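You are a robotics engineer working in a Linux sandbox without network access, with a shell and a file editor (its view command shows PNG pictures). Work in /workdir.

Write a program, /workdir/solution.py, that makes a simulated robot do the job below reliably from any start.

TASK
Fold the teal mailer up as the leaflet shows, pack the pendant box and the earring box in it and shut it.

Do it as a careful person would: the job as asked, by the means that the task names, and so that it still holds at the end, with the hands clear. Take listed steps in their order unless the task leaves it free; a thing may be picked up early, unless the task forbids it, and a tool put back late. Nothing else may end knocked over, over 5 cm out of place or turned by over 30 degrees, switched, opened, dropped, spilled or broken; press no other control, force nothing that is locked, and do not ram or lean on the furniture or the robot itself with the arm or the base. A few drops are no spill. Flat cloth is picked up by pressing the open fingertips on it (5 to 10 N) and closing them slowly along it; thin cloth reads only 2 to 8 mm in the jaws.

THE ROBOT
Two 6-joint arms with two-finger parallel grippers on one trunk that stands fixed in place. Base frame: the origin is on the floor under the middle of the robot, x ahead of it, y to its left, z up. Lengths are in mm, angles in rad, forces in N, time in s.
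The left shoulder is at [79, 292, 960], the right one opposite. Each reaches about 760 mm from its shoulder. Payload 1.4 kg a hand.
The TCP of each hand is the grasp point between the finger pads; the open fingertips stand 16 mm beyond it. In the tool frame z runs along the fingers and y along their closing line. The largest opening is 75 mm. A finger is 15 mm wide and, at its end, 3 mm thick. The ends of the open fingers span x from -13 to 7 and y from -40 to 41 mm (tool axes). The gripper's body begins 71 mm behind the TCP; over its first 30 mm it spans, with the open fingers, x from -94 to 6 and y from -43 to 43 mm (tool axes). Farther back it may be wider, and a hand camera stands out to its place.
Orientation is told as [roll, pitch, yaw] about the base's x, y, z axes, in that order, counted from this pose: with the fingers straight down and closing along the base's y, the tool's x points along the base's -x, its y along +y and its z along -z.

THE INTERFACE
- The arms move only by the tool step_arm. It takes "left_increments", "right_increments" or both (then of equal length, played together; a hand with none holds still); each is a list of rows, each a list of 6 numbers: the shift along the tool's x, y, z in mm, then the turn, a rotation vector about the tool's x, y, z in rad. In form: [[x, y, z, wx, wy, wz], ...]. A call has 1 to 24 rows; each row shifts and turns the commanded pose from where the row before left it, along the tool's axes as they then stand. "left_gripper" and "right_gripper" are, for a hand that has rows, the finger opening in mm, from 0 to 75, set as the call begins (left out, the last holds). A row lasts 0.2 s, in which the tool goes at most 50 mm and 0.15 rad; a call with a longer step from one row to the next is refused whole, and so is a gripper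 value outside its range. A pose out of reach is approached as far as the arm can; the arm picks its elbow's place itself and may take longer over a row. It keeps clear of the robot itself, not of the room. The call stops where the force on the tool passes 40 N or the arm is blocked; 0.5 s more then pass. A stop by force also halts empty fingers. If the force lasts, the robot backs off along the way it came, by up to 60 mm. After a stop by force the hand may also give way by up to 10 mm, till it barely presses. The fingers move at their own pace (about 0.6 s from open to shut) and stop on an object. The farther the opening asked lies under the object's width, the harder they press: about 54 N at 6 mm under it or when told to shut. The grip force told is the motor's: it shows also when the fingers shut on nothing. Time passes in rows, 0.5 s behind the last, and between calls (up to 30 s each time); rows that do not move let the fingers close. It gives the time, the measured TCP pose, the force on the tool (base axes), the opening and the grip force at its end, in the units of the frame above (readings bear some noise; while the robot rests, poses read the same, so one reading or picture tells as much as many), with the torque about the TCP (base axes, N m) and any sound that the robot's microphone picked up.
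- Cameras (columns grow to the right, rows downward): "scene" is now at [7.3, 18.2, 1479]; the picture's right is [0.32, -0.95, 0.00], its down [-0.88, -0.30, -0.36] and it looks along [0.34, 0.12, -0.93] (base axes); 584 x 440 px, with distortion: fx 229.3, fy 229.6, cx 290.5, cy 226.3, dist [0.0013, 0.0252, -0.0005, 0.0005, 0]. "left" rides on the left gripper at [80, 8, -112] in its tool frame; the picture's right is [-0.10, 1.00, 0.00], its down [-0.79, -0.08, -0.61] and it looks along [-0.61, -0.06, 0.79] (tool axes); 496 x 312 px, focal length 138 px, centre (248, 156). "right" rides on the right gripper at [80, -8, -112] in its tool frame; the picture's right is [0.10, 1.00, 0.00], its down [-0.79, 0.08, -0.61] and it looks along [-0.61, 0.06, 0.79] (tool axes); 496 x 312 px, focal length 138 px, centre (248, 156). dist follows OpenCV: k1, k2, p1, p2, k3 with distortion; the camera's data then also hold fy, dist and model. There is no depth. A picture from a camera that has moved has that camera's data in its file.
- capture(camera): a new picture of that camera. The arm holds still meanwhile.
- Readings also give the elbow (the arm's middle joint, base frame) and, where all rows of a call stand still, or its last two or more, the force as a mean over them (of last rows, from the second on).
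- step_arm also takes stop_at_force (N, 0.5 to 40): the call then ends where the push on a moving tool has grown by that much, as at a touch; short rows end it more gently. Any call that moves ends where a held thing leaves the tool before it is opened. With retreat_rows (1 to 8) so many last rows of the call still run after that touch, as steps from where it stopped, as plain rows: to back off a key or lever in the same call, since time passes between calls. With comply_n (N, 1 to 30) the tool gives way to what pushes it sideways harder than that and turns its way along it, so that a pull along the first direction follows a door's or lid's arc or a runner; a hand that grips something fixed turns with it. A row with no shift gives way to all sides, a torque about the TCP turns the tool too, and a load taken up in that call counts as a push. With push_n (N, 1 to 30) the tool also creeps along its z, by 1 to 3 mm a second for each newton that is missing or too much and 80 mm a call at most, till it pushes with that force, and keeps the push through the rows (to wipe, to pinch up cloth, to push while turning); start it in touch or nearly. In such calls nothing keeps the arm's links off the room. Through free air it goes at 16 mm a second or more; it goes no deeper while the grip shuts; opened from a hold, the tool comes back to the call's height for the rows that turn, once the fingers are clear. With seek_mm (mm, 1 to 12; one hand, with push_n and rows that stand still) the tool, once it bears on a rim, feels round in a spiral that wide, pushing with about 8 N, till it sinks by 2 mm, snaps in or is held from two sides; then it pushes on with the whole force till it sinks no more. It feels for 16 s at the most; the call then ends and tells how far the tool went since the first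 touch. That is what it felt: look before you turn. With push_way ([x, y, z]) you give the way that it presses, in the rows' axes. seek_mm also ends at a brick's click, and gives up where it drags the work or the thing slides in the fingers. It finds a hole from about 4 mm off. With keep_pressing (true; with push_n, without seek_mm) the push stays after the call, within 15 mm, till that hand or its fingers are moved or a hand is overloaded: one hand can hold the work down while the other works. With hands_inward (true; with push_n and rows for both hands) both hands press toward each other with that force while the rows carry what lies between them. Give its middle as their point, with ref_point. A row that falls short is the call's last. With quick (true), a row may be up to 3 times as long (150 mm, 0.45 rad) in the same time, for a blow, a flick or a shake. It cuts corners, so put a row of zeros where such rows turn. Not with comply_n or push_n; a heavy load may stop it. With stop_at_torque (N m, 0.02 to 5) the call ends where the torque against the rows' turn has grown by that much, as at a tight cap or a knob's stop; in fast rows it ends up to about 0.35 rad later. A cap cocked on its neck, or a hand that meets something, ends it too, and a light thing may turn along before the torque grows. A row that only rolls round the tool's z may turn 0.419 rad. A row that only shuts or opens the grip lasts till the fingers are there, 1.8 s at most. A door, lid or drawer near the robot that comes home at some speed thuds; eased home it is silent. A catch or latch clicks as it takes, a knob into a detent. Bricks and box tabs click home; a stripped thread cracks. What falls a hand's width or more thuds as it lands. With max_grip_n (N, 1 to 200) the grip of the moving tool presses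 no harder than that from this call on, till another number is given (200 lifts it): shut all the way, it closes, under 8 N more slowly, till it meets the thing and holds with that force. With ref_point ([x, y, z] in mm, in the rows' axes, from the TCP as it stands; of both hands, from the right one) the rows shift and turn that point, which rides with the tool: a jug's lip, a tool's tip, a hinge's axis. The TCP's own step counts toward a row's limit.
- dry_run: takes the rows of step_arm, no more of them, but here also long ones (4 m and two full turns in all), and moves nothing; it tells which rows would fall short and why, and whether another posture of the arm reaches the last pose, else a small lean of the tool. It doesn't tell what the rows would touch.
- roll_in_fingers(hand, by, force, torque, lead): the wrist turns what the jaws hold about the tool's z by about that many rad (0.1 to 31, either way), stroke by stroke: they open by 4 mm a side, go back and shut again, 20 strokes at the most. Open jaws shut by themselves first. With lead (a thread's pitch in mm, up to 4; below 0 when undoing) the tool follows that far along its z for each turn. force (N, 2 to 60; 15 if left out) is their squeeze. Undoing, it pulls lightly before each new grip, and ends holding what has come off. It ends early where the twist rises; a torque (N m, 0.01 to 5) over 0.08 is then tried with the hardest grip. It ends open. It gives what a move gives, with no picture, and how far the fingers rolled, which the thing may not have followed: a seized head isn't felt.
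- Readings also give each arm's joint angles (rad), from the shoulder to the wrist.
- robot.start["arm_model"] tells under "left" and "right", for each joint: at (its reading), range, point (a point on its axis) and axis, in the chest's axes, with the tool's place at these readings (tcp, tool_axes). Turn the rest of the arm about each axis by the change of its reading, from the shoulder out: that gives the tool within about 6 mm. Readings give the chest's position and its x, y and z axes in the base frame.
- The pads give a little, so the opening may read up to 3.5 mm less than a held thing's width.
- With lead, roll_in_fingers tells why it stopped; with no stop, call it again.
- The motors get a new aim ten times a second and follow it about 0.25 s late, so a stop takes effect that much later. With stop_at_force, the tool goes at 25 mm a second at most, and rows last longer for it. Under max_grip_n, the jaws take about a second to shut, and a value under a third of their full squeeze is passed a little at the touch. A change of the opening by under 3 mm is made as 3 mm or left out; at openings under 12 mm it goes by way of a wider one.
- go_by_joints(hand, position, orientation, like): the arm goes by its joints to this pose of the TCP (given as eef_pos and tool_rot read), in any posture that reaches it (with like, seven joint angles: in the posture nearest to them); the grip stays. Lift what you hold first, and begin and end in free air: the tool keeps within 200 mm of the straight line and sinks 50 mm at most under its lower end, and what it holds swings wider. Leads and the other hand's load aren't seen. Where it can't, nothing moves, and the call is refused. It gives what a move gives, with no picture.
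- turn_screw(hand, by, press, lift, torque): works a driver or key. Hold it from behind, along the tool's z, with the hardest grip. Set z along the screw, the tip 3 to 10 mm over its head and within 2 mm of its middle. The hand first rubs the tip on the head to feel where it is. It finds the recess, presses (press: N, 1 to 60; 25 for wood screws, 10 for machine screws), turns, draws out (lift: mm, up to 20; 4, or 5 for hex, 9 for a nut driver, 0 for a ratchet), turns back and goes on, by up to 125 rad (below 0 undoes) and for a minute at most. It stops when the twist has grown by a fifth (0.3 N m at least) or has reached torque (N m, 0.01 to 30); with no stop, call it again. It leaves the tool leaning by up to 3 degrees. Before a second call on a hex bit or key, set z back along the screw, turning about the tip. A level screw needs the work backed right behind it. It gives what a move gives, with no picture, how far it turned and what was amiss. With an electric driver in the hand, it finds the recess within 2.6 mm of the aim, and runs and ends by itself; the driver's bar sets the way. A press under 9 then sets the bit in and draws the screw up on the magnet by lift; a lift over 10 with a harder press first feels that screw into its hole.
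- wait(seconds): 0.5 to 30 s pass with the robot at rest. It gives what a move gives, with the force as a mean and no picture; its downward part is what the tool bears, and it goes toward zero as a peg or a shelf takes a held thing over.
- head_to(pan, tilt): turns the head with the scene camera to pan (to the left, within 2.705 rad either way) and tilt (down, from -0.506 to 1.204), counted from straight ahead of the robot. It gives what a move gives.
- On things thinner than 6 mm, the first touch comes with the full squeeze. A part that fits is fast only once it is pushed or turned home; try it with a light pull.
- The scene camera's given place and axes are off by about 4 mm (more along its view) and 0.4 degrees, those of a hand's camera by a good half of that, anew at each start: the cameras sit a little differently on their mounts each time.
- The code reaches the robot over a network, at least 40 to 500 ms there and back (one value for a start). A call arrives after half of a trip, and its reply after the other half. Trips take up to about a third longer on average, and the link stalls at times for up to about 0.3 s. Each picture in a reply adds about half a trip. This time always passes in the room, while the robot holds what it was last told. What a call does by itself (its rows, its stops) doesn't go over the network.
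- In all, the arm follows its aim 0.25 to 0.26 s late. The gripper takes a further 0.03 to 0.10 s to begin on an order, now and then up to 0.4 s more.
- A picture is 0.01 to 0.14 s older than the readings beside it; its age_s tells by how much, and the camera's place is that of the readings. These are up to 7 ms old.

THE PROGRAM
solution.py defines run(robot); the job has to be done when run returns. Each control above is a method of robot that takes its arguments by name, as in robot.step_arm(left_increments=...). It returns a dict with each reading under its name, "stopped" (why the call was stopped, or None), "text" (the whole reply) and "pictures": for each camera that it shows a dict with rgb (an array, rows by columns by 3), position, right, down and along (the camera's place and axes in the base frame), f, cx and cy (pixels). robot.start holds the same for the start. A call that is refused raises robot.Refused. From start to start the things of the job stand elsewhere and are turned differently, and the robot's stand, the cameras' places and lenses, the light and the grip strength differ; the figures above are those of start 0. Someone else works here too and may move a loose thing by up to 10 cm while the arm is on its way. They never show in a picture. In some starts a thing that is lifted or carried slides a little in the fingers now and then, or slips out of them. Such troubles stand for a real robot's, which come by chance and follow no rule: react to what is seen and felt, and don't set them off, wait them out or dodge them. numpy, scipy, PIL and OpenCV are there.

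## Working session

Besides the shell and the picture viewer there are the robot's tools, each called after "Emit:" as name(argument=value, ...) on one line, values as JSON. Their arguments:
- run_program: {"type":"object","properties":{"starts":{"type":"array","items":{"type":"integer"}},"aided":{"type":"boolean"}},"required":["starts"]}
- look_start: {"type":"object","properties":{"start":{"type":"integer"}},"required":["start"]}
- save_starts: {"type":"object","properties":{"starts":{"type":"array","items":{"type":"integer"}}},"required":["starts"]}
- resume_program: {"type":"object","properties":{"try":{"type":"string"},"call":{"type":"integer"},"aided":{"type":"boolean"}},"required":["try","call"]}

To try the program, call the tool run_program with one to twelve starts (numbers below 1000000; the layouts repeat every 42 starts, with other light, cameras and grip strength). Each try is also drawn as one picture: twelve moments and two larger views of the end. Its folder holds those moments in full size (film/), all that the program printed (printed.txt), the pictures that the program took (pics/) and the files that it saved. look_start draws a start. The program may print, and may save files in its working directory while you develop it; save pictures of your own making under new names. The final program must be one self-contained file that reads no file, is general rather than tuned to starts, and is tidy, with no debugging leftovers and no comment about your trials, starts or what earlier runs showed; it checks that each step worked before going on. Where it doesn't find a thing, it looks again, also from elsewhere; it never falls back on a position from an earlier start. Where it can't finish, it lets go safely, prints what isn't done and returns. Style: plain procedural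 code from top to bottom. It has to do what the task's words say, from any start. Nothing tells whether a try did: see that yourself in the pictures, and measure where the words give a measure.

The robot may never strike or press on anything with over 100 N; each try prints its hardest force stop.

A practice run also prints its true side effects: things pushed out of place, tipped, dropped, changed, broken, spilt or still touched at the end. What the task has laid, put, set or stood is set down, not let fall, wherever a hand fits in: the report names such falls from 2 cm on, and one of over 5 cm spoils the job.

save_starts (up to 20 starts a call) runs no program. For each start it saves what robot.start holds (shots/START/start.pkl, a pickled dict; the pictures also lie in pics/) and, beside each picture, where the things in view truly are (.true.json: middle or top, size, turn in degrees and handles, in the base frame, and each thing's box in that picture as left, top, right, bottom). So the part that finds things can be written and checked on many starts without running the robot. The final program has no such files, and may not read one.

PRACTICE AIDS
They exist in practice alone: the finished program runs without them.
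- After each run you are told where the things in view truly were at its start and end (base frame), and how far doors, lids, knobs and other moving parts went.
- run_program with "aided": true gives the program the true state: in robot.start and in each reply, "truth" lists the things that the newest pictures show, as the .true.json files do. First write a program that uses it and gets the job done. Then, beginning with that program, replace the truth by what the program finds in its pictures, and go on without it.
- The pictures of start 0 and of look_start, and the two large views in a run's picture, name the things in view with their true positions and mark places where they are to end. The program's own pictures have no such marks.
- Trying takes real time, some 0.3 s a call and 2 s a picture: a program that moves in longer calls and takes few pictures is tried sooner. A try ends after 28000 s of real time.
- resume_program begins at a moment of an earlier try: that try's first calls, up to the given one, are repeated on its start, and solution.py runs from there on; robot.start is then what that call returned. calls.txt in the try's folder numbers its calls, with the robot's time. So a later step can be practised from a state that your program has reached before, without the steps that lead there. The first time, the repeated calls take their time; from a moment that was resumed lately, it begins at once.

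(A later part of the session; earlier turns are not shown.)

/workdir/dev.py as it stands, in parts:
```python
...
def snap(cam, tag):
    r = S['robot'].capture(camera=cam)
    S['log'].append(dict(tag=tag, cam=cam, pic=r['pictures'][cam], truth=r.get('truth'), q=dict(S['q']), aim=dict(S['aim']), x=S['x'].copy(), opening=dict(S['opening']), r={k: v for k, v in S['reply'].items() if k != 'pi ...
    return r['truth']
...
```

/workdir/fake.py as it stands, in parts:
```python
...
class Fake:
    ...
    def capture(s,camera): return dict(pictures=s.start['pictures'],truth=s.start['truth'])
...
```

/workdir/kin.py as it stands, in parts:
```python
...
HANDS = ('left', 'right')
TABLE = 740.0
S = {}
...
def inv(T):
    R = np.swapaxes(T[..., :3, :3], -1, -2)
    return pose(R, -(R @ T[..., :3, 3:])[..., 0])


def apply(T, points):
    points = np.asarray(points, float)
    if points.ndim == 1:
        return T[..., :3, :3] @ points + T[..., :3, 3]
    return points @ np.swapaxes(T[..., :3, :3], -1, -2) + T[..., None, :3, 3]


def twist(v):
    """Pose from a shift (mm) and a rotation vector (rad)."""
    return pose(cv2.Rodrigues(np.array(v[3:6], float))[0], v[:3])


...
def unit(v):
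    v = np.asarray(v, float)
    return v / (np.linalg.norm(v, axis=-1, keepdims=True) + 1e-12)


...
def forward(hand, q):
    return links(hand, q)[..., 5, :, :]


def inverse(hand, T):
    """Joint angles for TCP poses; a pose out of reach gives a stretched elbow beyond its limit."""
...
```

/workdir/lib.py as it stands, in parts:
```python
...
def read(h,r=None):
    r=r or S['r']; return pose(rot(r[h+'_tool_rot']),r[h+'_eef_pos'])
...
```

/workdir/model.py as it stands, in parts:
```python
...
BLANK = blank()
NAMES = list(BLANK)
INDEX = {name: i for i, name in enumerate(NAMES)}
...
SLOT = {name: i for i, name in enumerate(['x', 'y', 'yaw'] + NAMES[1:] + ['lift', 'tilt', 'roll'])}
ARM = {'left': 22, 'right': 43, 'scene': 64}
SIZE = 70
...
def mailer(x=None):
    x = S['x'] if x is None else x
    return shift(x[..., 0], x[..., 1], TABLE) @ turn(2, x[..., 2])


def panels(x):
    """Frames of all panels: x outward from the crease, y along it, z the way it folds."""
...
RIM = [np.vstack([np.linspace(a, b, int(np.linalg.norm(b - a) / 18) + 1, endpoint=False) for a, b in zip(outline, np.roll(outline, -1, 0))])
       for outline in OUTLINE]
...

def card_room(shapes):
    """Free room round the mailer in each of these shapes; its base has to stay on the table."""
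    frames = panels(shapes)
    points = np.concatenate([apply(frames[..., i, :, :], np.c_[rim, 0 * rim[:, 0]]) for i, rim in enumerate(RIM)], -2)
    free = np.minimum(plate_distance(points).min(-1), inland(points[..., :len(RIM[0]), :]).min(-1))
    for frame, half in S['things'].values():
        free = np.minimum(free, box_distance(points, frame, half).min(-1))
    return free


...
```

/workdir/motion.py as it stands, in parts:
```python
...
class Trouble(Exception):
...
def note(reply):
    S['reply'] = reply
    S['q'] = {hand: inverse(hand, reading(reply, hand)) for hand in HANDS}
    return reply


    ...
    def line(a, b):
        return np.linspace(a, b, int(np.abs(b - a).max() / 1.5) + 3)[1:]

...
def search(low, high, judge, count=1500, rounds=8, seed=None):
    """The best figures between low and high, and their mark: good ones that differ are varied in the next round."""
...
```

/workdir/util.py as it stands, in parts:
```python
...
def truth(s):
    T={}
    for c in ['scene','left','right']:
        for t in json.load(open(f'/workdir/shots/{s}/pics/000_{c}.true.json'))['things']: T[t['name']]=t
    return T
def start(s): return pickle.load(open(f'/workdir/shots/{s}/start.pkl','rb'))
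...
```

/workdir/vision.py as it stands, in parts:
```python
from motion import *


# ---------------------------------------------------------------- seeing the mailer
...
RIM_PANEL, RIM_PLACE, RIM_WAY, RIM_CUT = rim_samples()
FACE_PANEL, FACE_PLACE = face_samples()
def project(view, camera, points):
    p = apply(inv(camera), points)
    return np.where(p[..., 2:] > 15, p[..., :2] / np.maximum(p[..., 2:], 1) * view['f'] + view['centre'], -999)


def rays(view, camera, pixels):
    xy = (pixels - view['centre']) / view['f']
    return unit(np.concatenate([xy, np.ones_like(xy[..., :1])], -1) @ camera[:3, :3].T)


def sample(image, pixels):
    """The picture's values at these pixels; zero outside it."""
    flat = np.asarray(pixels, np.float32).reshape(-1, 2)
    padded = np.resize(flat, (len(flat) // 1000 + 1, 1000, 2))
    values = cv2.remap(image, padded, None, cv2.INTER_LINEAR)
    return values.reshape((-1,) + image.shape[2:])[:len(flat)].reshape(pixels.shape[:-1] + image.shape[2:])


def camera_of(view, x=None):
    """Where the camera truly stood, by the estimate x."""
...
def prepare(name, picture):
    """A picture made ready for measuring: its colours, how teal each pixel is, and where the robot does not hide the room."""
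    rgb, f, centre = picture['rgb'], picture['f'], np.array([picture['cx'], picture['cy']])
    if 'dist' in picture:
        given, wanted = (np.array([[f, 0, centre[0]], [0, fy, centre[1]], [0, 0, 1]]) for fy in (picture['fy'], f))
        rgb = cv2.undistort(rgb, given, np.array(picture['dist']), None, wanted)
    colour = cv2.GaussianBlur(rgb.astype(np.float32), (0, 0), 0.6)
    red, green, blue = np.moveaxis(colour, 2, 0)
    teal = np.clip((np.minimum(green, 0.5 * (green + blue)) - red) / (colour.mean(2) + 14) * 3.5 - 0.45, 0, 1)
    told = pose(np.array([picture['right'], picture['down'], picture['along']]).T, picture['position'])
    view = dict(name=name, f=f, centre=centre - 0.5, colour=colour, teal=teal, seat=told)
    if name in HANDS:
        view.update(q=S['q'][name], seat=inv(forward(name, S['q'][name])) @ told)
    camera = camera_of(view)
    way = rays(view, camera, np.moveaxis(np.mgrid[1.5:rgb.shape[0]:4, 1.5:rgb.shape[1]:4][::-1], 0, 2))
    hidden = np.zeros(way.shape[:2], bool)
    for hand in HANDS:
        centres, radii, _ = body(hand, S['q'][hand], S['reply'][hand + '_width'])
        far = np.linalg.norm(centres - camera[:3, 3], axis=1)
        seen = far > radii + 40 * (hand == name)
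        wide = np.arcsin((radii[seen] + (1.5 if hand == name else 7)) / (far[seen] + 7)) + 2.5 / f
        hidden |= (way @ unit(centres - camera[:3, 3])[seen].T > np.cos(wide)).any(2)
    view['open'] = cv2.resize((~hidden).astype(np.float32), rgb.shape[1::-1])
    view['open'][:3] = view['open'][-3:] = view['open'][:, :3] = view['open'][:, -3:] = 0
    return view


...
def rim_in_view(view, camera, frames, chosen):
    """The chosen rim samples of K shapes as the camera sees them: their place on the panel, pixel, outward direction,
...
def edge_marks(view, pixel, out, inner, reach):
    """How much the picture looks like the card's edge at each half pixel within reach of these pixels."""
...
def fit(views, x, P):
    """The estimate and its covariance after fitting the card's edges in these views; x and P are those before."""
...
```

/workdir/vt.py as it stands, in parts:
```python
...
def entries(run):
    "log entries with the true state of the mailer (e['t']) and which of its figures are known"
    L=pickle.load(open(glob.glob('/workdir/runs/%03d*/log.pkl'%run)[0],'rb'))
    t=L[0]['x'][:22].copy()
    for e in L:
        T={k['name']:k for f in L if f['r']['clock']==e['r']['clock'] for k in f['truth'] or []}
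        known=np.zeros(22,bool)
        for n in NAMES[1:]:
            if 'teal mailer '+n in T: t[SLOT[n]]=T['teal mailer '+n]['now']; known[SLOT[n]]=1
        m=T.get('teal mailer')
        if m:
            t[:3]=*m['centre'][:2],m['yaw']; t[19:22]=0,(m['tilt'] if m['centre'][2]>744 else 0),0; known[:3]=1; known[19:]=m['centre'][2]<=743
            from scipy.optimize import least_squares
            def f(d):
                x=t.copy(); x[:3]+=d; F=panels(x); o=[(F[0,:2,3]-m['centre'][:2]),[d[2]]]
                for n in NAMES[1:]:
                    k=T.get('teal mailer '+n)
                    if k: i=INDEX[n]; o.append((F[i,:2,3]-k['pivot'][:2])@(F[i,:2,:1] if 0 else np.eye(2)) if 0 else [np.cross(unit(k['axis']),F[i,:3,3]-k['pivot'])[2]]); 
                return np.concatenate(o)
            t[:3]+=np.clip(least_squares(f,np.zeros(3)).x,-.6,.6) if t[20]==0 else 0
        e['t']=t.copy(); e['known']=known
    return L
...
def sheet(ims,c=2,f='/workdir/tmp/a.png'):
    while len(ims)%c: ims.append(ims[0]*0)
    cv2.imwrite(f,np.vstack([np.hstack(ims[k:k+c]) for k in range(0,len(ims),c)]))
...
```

```bash
cd /workdir; cat > tmp/m1.py <<'E'
import sys; sys.path.insert(0,'/workdir')
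from vt import *
import util
ims=[]
for n in map(int,sys.argv[1:]):
    st=util.start(n); S['x']=np.zeros(SIZE); note(st)
    X,Y=np.meshgrid(np.arange(1000,-100,-3.6),np.arange(750,-500,-3.6),indexing='ij'); P=np.stack([X,Y,X*0+TABLE],-1)
    out=np.zeros(P.shape,np.float32); done=np.zeros(X.shape,bool)
    for c in ('scene','left','right'):
        v=prepare(c,st['pictures'][c]); px=project(v,camera_of(v),P); ok=(sample(v['open'],px)>.9)&~done
        out[ok]=sample(v['colour'],px)[ok]; done|=ok
    im=np.ascontiguousarray((255*(out[...,::-1]/255)**.75).astype(np.uint8))
    uv=lambda x,y:(int((750-y)/3.6),int((1000-x)/3.6))
    for y in (-300,300): cv2.circle(im,uv(60,y),4,(0,0,255),-1)
    cv2.line(im,uv(172,400),uv(172,-400),(0,0,255),1); cv2.drawMarker(im,uv(400,0),(0,255,255),0,10)
    cv2.putText(im,str(n),(3,16),0,.6,(0,255,0),2); ims.append(im)
sheet(ims,4)
E
python3 tmp/m1.py 0 2 3 5 8 11 20 25 27 30 34 41
```

```text
(no output)
```

View /workdir/tmp/a.png

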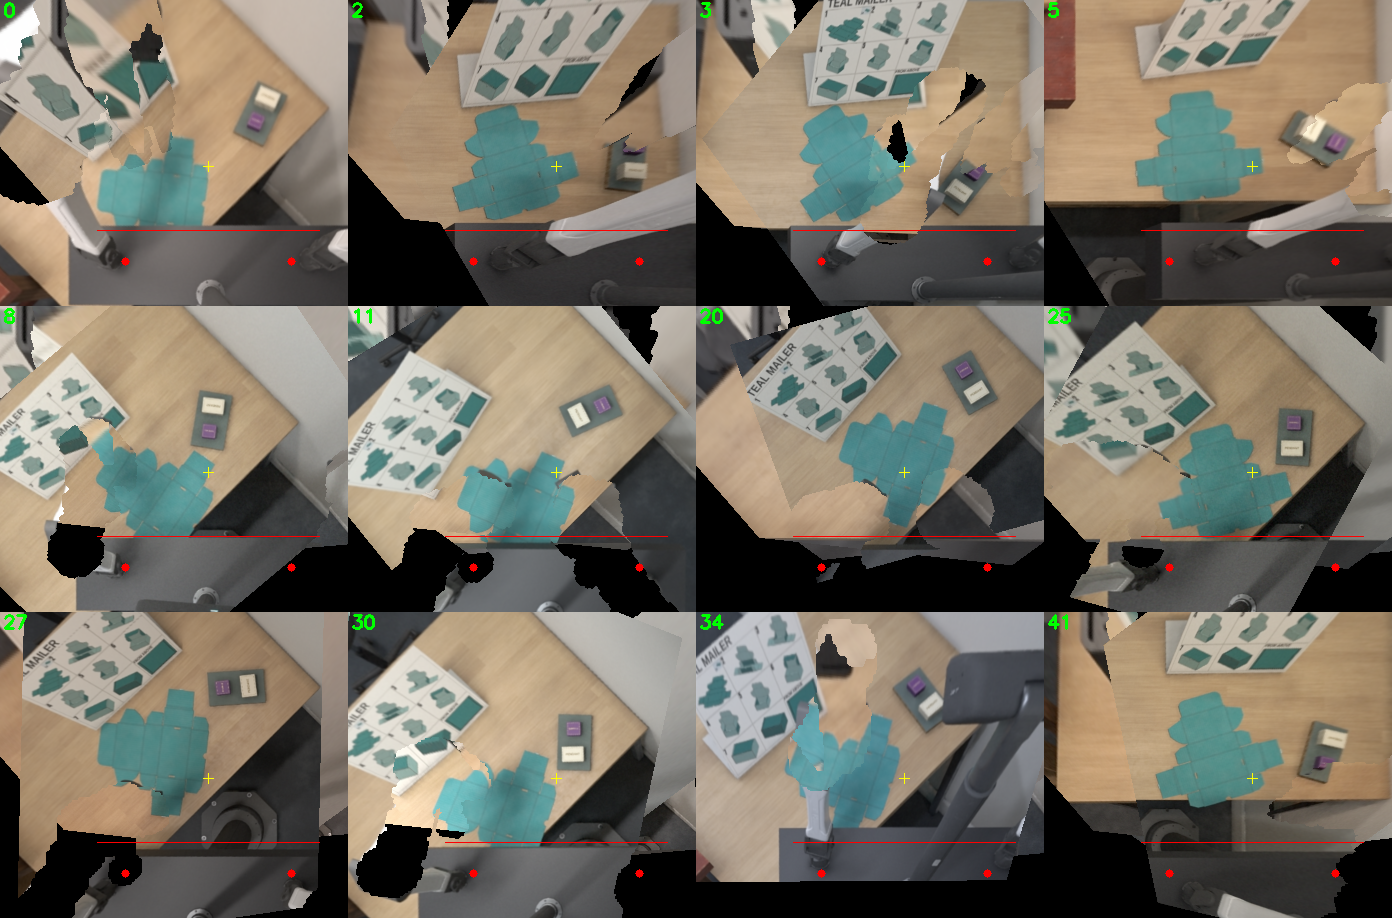

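```bash
cd /workdir; cat > tmp/m2.py <<'E'
import sys; sys.path.insert(0,'/workdir')
from vt import *
import util
ims=[]
for n,c in ((0,'right'),(15,'right'),(5,'left'),(20,'left')):
    st=util.start(n); S['x']=np.zeros(SIZE); note(st); p=st['pictures'][c]; v=prepare(c,p)
    print(n,c,v['seat'][:3,3],v['seat'][:3,2]*100,p['cx'],p['cy'],st[c+'_width'])
    im=cv2.resize(p['rgb'][110:260,148:348,::-1],None,fx=3.5,fy=3.5,interpolation=cv2.INTER_CUBIC); im=np.ascontiguousarray((255*(im/255)**.6).astype(np.uint8))
    for x in (-6,6):
        for y in (-37.5,37.5,-40,40):
            for z in (16,0,-20):
                u=(project(v,v['seat'],np.array([[x,y,z]]))[0]-[148,110]+.5)*3.5
                cv2.circle(im,tuple(u.astype(int)),1,(0,0,255) if x>0 else (0,255,0),-1)
    ims.append(im)
sheet(ims,2)
E
python3 tmp/m2.py
```

```text
0 right [  79.5   -7.6 -111.6] [-60.9   6.   79.1] 248.0 156.0 75.0
15 right [  79.7   -7.9 -111.9] [-60.9   6.3  79. ] 248.0 156.0 75.0
5 left [  78.9    8.6 -113.1] [-60.9  -6.   79.1] 248.0 156.0 75.1
20 left [  80.8    7.8 -113.2] [-61.   -5.8  79. ] 248.0 156.0 75.0
```

View /workdir/tmp/a.png

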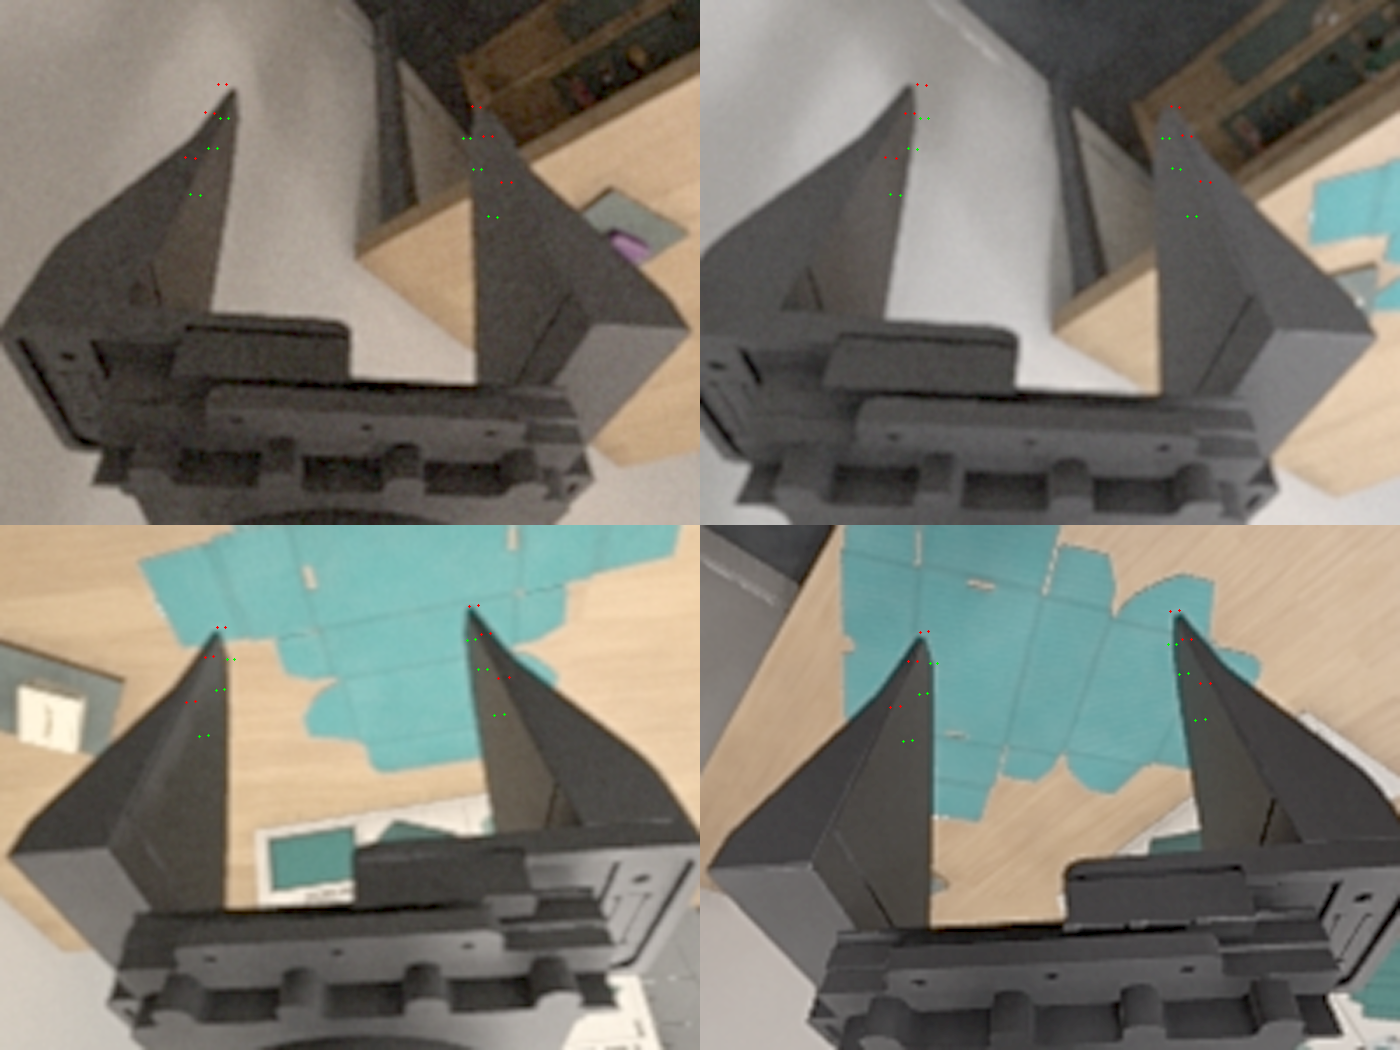

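```bash
cd /workdir; cat > tmp/f1.py <<'E'
import sys; sys.path.insert(0,'/workdir')
from vt import *
import util
from scipy.optimize import least_squares
V=[]
for n in list(range(44)):
    st=util.start(n); S['x']=np.zeros(SIZE); note(st)
    for c in HANDS: v=prepare(c,st['pictures'][c]); v['n']=n; V.append(v)
v=V[10]; cam=v['seat']
def back(px,axis,val):
    d=rays(v,cam,np.array(px,float)); return cam[:3,3]+d*(val-cam[axis,3])/d[axis]
L=np.array([back((288.3,192),1,37.5),back((282.6,145),1,37.5),back((284.5,135),0,6),back((293.7,145.7),0,6),back((322.3,168.6),0,6),back((336.6,181.4),0,6),back((346,197),0,6)])
print(L)
SEG=[(0,1),(2,3),(3,4),(4,5),(5,6)]
def pts(L):
    t=np.linspace(.15,.85,6)[:,None]
    a=np.vstack([L[i]+t*(L[j]-L[i]) for i,j in SEG]); d=np.vstack([unit(L[j]-L[i])+0*t for i,j in SEG])
    return np.vstack([a,a*[1,-1,1]]),np.vstack([d,-d*[1,-1,1]])
def camera(v,s): return v['seat']@twist(np.r_[s[:3],np.radians(s[3:])])
def measure(v,L,s,reach):
    a,d=pts(L); C=camera(v,s); px=project(v,C,a); out=unit((project(v,C,a+d)-px)[:,::-1]*[1,-1])
    st=np.arange(-reach-1,reach+1.1,.25); g=np.sqrt(sample(v['colour'],px[:,None]+st[:,None]*out[:,None]).mean(-1))**2
    ch=g[:,8:]-g[:,:-8]; b=ch.argmax(1); top=ch[np.arange(len(b)),b]; st=st[4:-4]
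    w=np.maximum(ch-.6*top[:,None],0)*(np.abs(st-st[b,None])<1.6)
    return px+(w@st/(w.sum(1)+1e-9))[:,None]*out,out,np.clip((top-15)/25,0,1)
sd=np.array([2.5,2.5,4,.25,.25,.25]); Sx=np.zeros((len(V),6))
for it,reach in enumerate((6,4,3,2,2,2)):
    M=[]
    for k,v in enumerate(V):
        for _ in range(2 if it==0 else 1):
            p,o,w=measure(v,L,Sx[k],reach if _==0 else 3)
            f=lambda s:np.r_[((project(v,camera(v,s),pts(L)[0])-p)*o).sum(1)*w/.5,s/sd*.7]
            Sx[k]=least_squares(f,Sx[k],loss='soft_l1').x
        M.append((p,o,w))
    good=np.array([m[2][:30].sum()>18 and m[2][30:].sum()>18 for m in M])
    mean=np.array([Sx[good&(np.arange(len(V))%2==h)].mean(0) for h in (0,1)])
    print(good.sum(),mean.round(2).tolist(),Sx[good].std(0).round(2).tolist())
    S0=Sx-mean.mean(0)*[0,1,1,1,0,0]
    def g(z):
        Z=z.reshape(-1,3); a=pts(Z)[0]
        return np.concatenate([((project(v,camera(v,S0[k]),a)-M[k][0])*M[k][1]).sum(1)*M[k][2] for k,v in enumerate(V) if good[k]]+[(Z-L).ravel()*.3,(Z[2:,0]-6)*2,(Z[:2,1]-37.5)*2])
    r=least_squares(g,L.ravel(),loss='soft_l1',f_scale=.4); L=r.x.reshape(-1,3); Sx=S0; print('rms',np.sqrt((r.fun**2).mean()),np.median(np.abs(r.fun)))
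print(L.round(1).tolist())
ims=[]
for k in (10,41,31,1):
    v=V[k]; im=cv2.resize(v['colour'][110:260,148:348,::-1],None,fx=3,fy=3,interpolation=cv2.INTER_CUBIC); im=np.ascontiguousarray((255*(np.clip(im,0,255)/255)**.6).astype(np.uint8))
    for u in (project(v,camera(v,Sx[k]),np.vstack([pts(L)[0],[[6,37.5,16],[6,-37.5,16]]]))-[148,110]+.5)*3: cv2.circle(im,tuple(u.astype(int)),1,(0,0,255),-1)
    ims.append(im); print(Sx[k])
sheet(ims,2)
E
python3 tmp/f1.py
```

```text
[[-35.3  37.5 -28.4]
 [ -4.3  37.5   8.3]
 [  6.   39.3  10.9]
 [  6.   43.3  -9.3]
 [  6.   55.4 -40.7]
 [  6.   59.2 -53.1]
 [  6.   58.6 -64.9]]
70 [[1.11, 2.26, 3.62, 1.32, -0.42, -0.04], [-1.53, 3.64, 1.85, 1.41, 0.34, -0.06]] [1.75, 1.57, 2.44, 0.28, 0.44, 0.2]
rms 0.40222657230636705 0.12374121938646565
77 [[0.89, -0.35, 0.68, 0.09, -0.33, -0.04], [-1.28, 0.66, -0.91, -0.02, 0.29, -0.01]] [1.55, 1.53, 2.57, 0.16, 0.39, 0.16]
rms 0.40903830502514354 0.07991877939630858
72 [[0.95, -0.51, 0.92, 0.02, -0.34, -0.02], [-1.38, 0.38, -0.73, -0.03, 0.27, -0.03]] [1.63, 1.43, 2.64, 0.14, 0.37, 0.15]
rms 0.3248433011202562 0.06883614507387992
58 [[0.17, -0.55, 0.96, 0.01, -0.07, -0.11], [-0.42, 0.4, -0.95, -0.05, 0.07, 0.11]] [1.31, 1.47, 2.65, 0.16, 0.17, 0.17]
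rms 0.22931329620257315 0.04875862450435168
58 [[0.27, -0.64, 1.11, -0.01, -0.11, -0.12], [-0.55, 0.35, -0.79, -0.06, 0.12, 0.1]] [1.37, 1.45, 2.64, 0.15, 0.15, 0.17]
rms 0.30405792810750654 0.05285318427162888
57 [[0.35, -0.9, 0.88, -0.15, -0.14, -0.1], [-0.71, 0.13, -0.94, -0.19, 0.17, 0.07]] [1.4, 1.45, 2.62, 0.16, 0.2, 0.15]
rms 0.4181482620704534 0.06691270172544163
[[-41.9, 39.5, -25.1], [-9.8, 37.5, 9.7], [6.0, 40.7, 11.2], [4.8, 45.7, -11.2], [5.0, 61.3, -48.3], [16.2, 54.8, -70.2], [6.0, 63.6, -44.3]]
[ 1.2 -0.3 -1.  -0.1  0.   0.2]
[ 0.9 -0.2 -1.6  0.   0.1 -0.1]
[ 2.   0.8  1.2  0.   0.3 -0.1]
[-3.1  0.4 -3.6  0.1 -0.   0. ]
```

View /workdir/tmp/a.png

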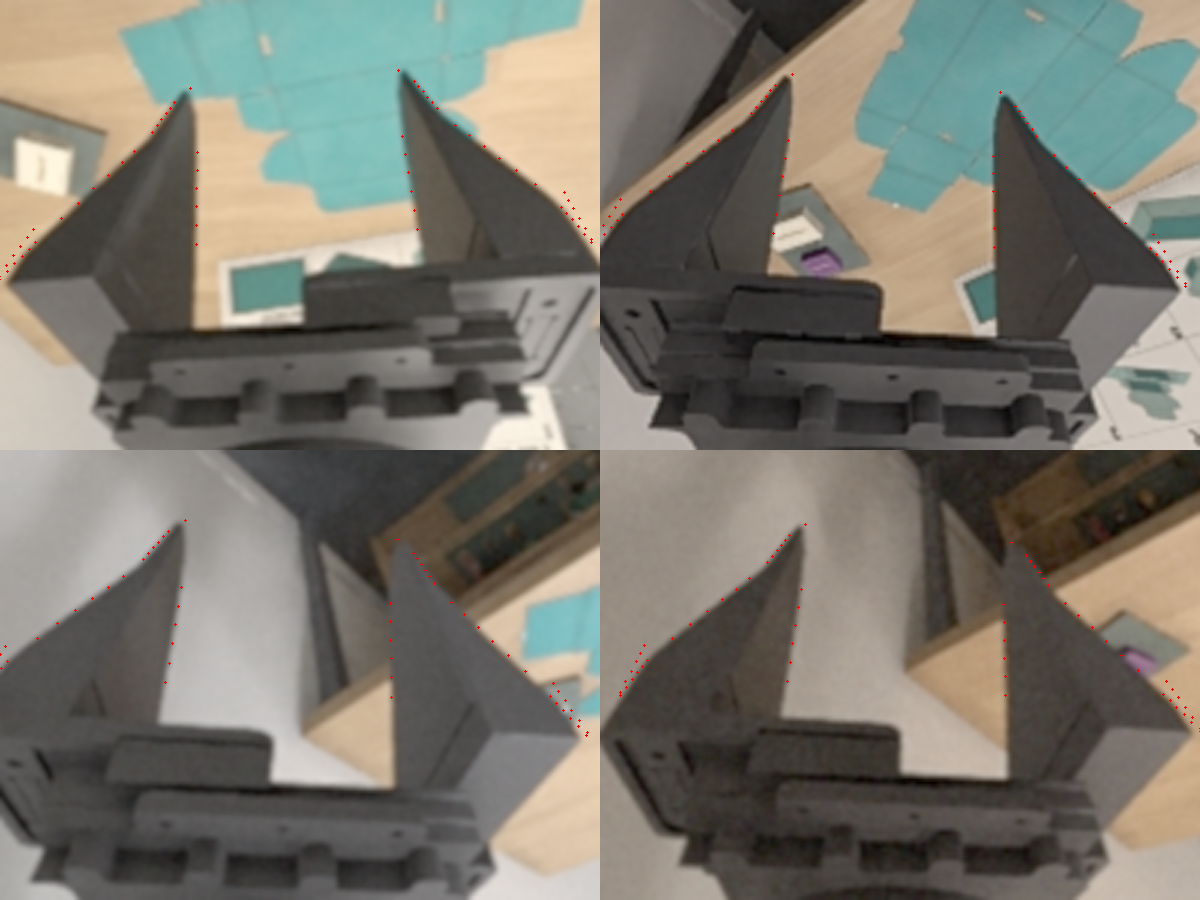

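```bash
cd /workdir; sed -i 's/^SEG=.*/SEG=[(0,1),(2,3),(3,4)]; L=np.array([[-41.9, 37.5, -25.1], [-9.8, 37.5, 9.7], [6.0, 40.7, 11.2], [6, 45.7, -11.2], [6, 60, -46]])/; s/m\[2\]\[:30\].sum()>18 and m\[2\]\[30:\].sum()>18/m[2][:18].sum()>14 and m[2][18:].sum()>14/; s/(6,4,3,2,2,2)/(6,4,3,3,3)/; s/(Z\[2:,0\]-6)\*2,(Z\[:2,1\]-37.5)\*2/(Z[2:,0]-6)*9,(Z[:2,1]-37.5)*9/; s/(Z-L).ravel()\*.3/(Z-L).ravel()*1/' tmp/f1.py; python3 tmp/f1.py | tail -9
```

```text
55 [[0.01, -0.41, 0.83, 0.01, -0.03, -0.01], [-0.83, 0.39, -0.81, -0.02, -0.01, 0.0]] [1.21, 1.5, 2.72, 0.12, 0.06, 0.11]
rms 0.2973566319372025 0.06810081763371903
55 [[0.01, -0.41, 0.83, 0.01, -0.03, -0.01], [-0.83, 0.39, -0.81, -0.02, -0.01, 0.0]] [1.21, 1.5, 2.72, 0.12, 0.06, 0.11]
rms 0.293540644444194 0.06911561847386524
[[-36.5, 38.1, -26.0], [-9.8, 37.5, 9.7], [6.0, 40.5, 11.1], [6.0, 44.8, -12.9], [6.0, 58.9, -46.3]]
[ 0.9  0.1 -0.7  0.1  0.1  0.2]
[ 1.3  0.2 -2.5 -0.1 -0.  -0.1]
[ 2.7  1.   1.5  0.2  0.  -0.1]
[-2.9  0.6 -3.8  0.1 -0.   0. ]
```

```bash
cd /workdir; python3 - <<'E'
s=open('vision.py').read()
s=s.replace("""    if name in HANDS:
        view.update(q=S['q'][name], seat=inv(forward(name, S['q'][name])) @ told)
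""","""    if name in HANDS:
        seat = S['seat'].setdefault(name, inv(forward(name, S['q'][name])) @ told)
        S['q'][name] = inverse(name, told @ inv(seat))
        view.update(q=S['q'][name], seat=seat)
""")
s+='''

# The estimate's doubt at the start, what is added to it from look to look, and the outline of an open finger.
ARM_DOUBT = [1, 1.5, 1.5, 4, 2, 3, 12, 10, 6, 1.6, 1.6, 3, 0.25, 0.25, 0.25, *[0] * 6]
DOUBT = np.array([15, 15, 4, *[0.3] * 19, *ARM_DOUBT, *ARM_DOUBT, 3, 3, 5, 0.4, 0.4, 0.4])
ARM_WANDER = [*[0.03] * 6, *[0.1] * 3, *[0] * 6, 0.15, 0.25, 0.3, 0.45, 0.35, 0.35]
WANDER = np.array([2.5, 2.5, 1.0, *[1.5] * 16, 0.1, 0.2, 0.2, *ARM_WANDER, *ARM_WANDER, *[0] * 6])
PLAY = [ARM[hand] + k for hand in HANDS for k in range(15, 21)]
FINGER_LINES = np.array([[(-36.5, 38.1, -26), (-9.8, 37.5, 9.7)], [(6, 40.5, 11.1), (6, 44.8, -12.9)], [(6, 44.8, -12.9), (6, 58.9, -46.3)]])


def pictures(names=('left', 'right', 'scene')):
    return [prepare(name, S['robot'].capture(camera=name)['pictures'][name]) for name in names]


def seat_camera(view):
    """Take a hand camera's true seat from the outline of the open fingers."""
    part = ARM[view['name']] + np.arange(9, 15)
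    lines = np.vstack([FINGER_LINES, FINGER_LINES[:, ::-1] * [1, -1, 1]])
    points = np.concatenate(np.linspace(lines[:, 0], lines[:, 1], 8)[1:-1])
    ahead = points + np.tile(unit(lines[:, 1] - lines[:, 0]), (6, 1))

    def seen(seat, points):
        return project(view, view['seat'] @ twist(np.r_[seat[:3], np.radians(seat[3:])]), points)

    seat = np.zeros(6)
    for reach in (6, 4, 3):
        pixel = seen(seat, points)
        out = unit((seen(seat, ahead) - pixel)[:, ::-1] * [1, -1])
        steps = np.arange(-reach - 1, reach + 1.1, 0.25)
        light = sample(view['colour'], pixel[:, None] + steps[:, None] * out[:, None]).mean(-1)
        rise, steps = light[:, 8:] - light[:, :-8], steps[4:-4]
        near = np.maximum(rise - 0.6 * rise.max(1, keepdims=True), 0) * (np.abs(steps - steps[rise.argmax(1), None]) < 1.6)
        edge = pixel + (near @ steps / (near.sum(1) + 1e-9))[:, None] * out
        weight = np.clip((rise.max(1) - 15) / 25, 0, 1)
        found = least_squares(lambda s: np.r_[((seen(s, points) - edge) * out).sum(1) * weight / 0.6, s / DOUBT[part]], seat, loss='soft_l1')
        seat = found.x
    return part, seat, np.linalg.inv(found.jac.T @ found.jac), weight.sum()


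def family(name):
    """A panel and all that hang on it."""
    return [name] + [n for child in NAMES if BLANK[child][0] == name for n in family(child)]


def varied(x, names, figures):
    shapes = np.tile(x[:22], (len(figures), 1))
    shapes[:, [SLOT[name] for name in names]] = figures
    return shapes


def locate(views, x, reach):
    """The mailer's place, within reach (mm, mm, degrees) of x, at which its panels cover the most teal."""
    def judge(figures):
        F = panels(x)[FACE_PANEL[::3]]
        points = apply(mailer(figures) @ inv(mailer(x)), (F[:, :3, :3] @ FACE_PLACE[::3, :, None])[..., 0] + F[:, :3, 3])
        return sum(sample(cover, project(view, camera_of(view, x), points)).mean(1) for view, cover in zip(views, covers))

    covers = [cv2.GaussianBlur((view['teal'] - 0.6) * view['open'] * (2 if view['name'] == 'scene' else 1), (0, 0), 2) for view in views]
    return np.r_[search(x[:3] - reach, x[:3] + reach, judge, int(500 + np.prod(reach) / 1000), 9)[0], x[3:]]


def scan(views, x, names):
    """The angles of these creases at which the card's edges best match those in the pictures."""
    chosen = np.flatnonzero(np.isin(RIM_PANEL, [INDEX[n] for name in names for n in family(name)]))
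    chosen = chosen[::len(chosen) // 70 + 1]
    before = x[[SLOT[name] for name in names]]

    def judge(figures):
        frames = panels(varied(x, names, figures))
        marks = -0.02 * np.abs(figures - before).sum(1) - np.maximum(TABLE - 4 - card_points(frames)[..., 2].min(1), 0)
        for view in views:
            _, pixel, out, weight, inner = rim_in_view(view, camera_of(view, x), frames, chosen)
            marks += (weight * (np.minimum(edge_marks(view, pixel, out, inner, 1.5).max(-1), 0.55) - 0.25)).sum(1)
        return marks

    best = search([-8] * len(names), [150] * len(names), judge, 90 * len(names) ** 2, 2 * len(names), before)[0]
    return np.r_[varied(x, names, best[None])[0], x[22:]]


def estimate(views, loose):
    """Bring the estimate up to date. The loose creases have been worked on and may stand anywhere."""
    def merit(result):
        return (result[3] - 0.4 * result[2]).sum()

    def widened(names, by):
        return P + np.diag(np.isin(np.arange(SIZE), [SLOT[name] for name in names]) * by ** 2)

    x, P = S['x'].copy(), S['P'].copy()
    x[PLAY] = P[PLAY] = P[:, PLAY] = 0
    P += np.diag(WANDER ** 2)
    P = widened(loose, 8)
    best = fit(views, x, P)
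    if best[3].sum() < 0.6 * best[2].sum():
        P = widened(['x', 'y', 'yaw', 'tilt'], 5)
        best = max(best, fit(views, x, P), fit(views, locate(views, x, np.array([50, 50, 20])), P), key=merit)
    for name in NAMES[1:]:
        if 'top' not in name and (name in loose or best[3][INDEX[name]] < 0.45 * best[2][INDEX[name]] - 1.5):
            names = [name, name.replace('outer', 'inner')][:1 + ('outer' in name)]
            found = scan(views, best[0], names)
            if np.abs(found - best[0]).max() > 4:
                P = widened(names, 8)
                best = max(best, fit(views, np.r_[found[:22], x[22:]], P), key=merit)
    S['x'], S['P'], S['seen'], S['matched'] = best
'''
s=s.replace("from motion import *\n","from motion import *\nfrom scipy.optimize import least_squares\n")
open('vision.py','w').write(s)
m=open('model.py').read()
m=m.replace('''def card_room(shapes):
    """Free room round the mailer in each of these shapes; its base has to stay on the table."""
    frames = panels(shapes)
    points = np.concatenate([apply(frames[..., i, :, :], np.c_[rim, 0 * rim[:, 0]]) for i, rim in enumerate(RIM)], -2)
''','''def card_points(frames):
    return np.concatenate([apply(frames[..., i, :, :], np.c_[rim, 0 * rim[:, 0]]) for i, rim in enumerate(RIM)], -2)


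def card_room(shapes):
    """Free room round the mailer in each of these shapes; its base has to stay on the table."""
    points = card_points(panels(shapes))
''')
open('model.py','w').write(m)
E
cat > tmp/g1.py <<'E'
import sys; sys.path.insert(0,'/workdir')
from vt import *
import util
for n in list(range(42)):
    st=util.start(n); S.update(x=np.zeros(SIZE),seat={}); note(st); t=time.time()
    V=[prepare(c,st['pictures'][c]) for c in ('left','right','scene')]
    S['x'][:3]=380,70,-45
    S['x']=locate(V,S['x'],np.array([260,300,180])); x0=S['x'][:3].copy(); t1=time.time()-t
    S['P']=np.diag(DOUBT**2)
    S['x'],S['P'],w,ok=fit(V,S['x'],S['P']+1e-4*np.eye(SIZE))
    m=util.truth(n)['teal mailer']; tr=[*m['centre'][:2],m['yaw']]
    print(n,x0-tr,S['x'][:3]-tr,round(ok.sum()),round(w.sum()),S['x'][[25,46]],'%.1f %.1f'%(t1,time.time()-t))
E
python3 tmp/g1.py
```

```text
0 [-2.3 -5.3  2.5] [-2.4 -0.4  0.7] 157 196 [ 1.9 -1.7] 0.6 0.7
1 [ 4.5  0.4 -0.7] [ 0.5 -0.3  0.4] 253 290 [ 0.9 -0.4] 0.4 0.5
2 [-16.3   6.2  -2.2] [ 0.8 -1.  -0.2] 314 325 [-2.9 -1.4] 0.4 0.5
3 [-15.9  -0.9  -2.7] [ 0.5 -0.1  0.5] 270 275 [-1.9 -3.3] 0.4 0.5
4 [  3.7 -10.    1.1] [ 0.5 -4.1  0.1] 246 255 [2.4 0.2] 0.5 0.6
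5 [-8.5  0.   0.1] [ 1.  -1.6  0.1] 207 217 [ 0.7 -0.3] 0.4 0.5
6 [-10.8  -1.8   1.1] [-4.8  4.  -0.2] 260 271 [0.6 0.2] 0.4 0.5
7 [-2.   0.3  0.5] [0.8 1.4 0.4] 220 231 [-0.1  1.2] 0.4 0.5
8 [13.   5.9  0.3] [ 6.1  0.5 -0.4] 200 232 [ 0.9 -1.8] 0.5 0.6
9 [-13.6  -0.1   2. ] [-10.3   2.1   0.6] 255 271 [ 0.4 -0.1] 0.4 0.5
10 [ 4.3  8.5 -1.1] [-1.3  6.6 -0.3] 257 289 [2.6 3.4] 0.4 0.5
11 [ 7.3 -1.5 -1. ] [ 3.2 -0.3 -0.5] 223 257 [-0.4  0.7] 0.4 0.5
12 [ 4.9 -5.9 -1. ] [-2.4 -0.7  0.3] 159 197 [ 1.1 -1. ] 0.5 0.7
13 [ 2.9 -1.   2.7] [-0.9  5.   0.3] 218 234 [1.4 0.9] 0.4 0.5
14 [ 4.3 -4.1  1.4] [2.1 4.8 0.2] 252 282 [1.8 1.6] 0.4 0.5
15 [-10.3   3.1  -1.5] [ 1.8  2.6 -0.7] 205 214 [-2.2  2.8] 0.4 0.5
16 [ 10.2 -10.8   3.4] [10.1 -0.9  0.4] 200 221 [0.3 1.7] 0.5 0.7
17 [ 2.4  4.1 -1.4] [ 1.1  2.  -0. ] 246 260 [-0.9  1. ] 0.4 0.5
18 [ 3.  16.2 -0.7] [-3.   2.1 -0.4] 245 299 [1.3 2.9] 0.4 0.6
19 [-0.8 -7.1 -0.3] [-1.2 -2.9 -0.2] 262 269 [2.1 2. ] 0.4 0.5
20 [-4.6 -7.1 -1.6] [-3.2 -1.8 -0.2] 233 241 [ 0.6 -0.8] 0.5 0.6
21 [-8.  -1.9 -1.8] [ 0.  -1.7 -0.1] 213 239 [ 0.5 -0.2] 0.4 0.5
22 [-4.2  3.8 -2.5] [-1.8 -3.3 -0.4] 185 236 [ 1.7 -0.4] 0.4 0.5
23 [-7.7  7.3  2.7] [1.5 4.  0.8] 200 243 [-0.6  0.9] 0.4 0.5
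24 [-2.2 -0.  -0.8] [-5.4 -2.8 -0.4] 217 235 [2.4 0.4] 0.5 0.7
25 [-4.4  3.8  2.5] [-0.4 -1.1  0.5] 247 255 [-0.9 -2.7] 0.4 0.5
26 [-0.2 -0.3 -0.7] [ 0.8  3.3 -0.4] 274 279 [ 2.  -0.8] 0.4 0.5
27 [-3.2  2.8  3.1] [ 2.2 -0.1  0.4] 208 227 [-1.5  2.1] 0.4 0.5
28 [-2.9 -6.4 -1. ] [-3.3 -2.8 -0.6] 252 262 [0.5 0.1] 0.5 0.7
29 [ 4.6  2.6 -1.2] [ 7.9  3.1 -0.2] 220 231 [-0.1  0. ] 0.4 0.6
30 [-3.2 -3.   1.1] [0.8 0.5 0.4] 180 217 [-4.2 -1.1] 0.4 0.6
31 [  1.4 -14.4  -1.6] [ 0.  -6.6  0.1] 159 192 [0.9 1.7] 0.4 0.6
32 [-8.5 -9.   0.1] [-4.5 -2.6 -0.2] 202 230 [-4.   1.2] 0.6 0.7
33 [-2.2  8.3  0.7] [3.5 4.6 0.7] 229 284 [-1.  -0.8] 0.5 0.6
34 [ 7.8 -4.6 -2.4] [ 7.6 -1.8 -0. ] 165 225 [-2.4 -0.1] 0.5 0.6
35 [-9.3  1.7  1.2] [-3.   8.5  0.6] 213 224 [1.8 0.2] 0.5 0.6
36 [-3.2  8.3 -0.3] [-0.  10.8  0.2] 218 233 [ 1.3 -0.9] 0.5 0.6
37 [-2.1 -3.2 -2.8] [-1.5 -5.8 -0.7] 254 264 [0.4 0.3] 0.5 0.6
38 [-0.9 -1.2  1.4] [-0.9 -0.5  0.5] 258 276 [0.7 0.5] 0.4 0.6
39 [-0.1  0.2  0.1] [4.1 4.2 0.2] 243 249 [0.7 0.1] 0.6 0.7
40 [-0.6 -3.7  1.9] [-3.7 -3.5  0.3] 184 215 [-1.6  2.4] 0.4 0.6
41 [-7.7  2.2 -1.6] [-4.3 -4.2  0.4] 237 246 [-0.4  1.4] 0.4 0.6
```

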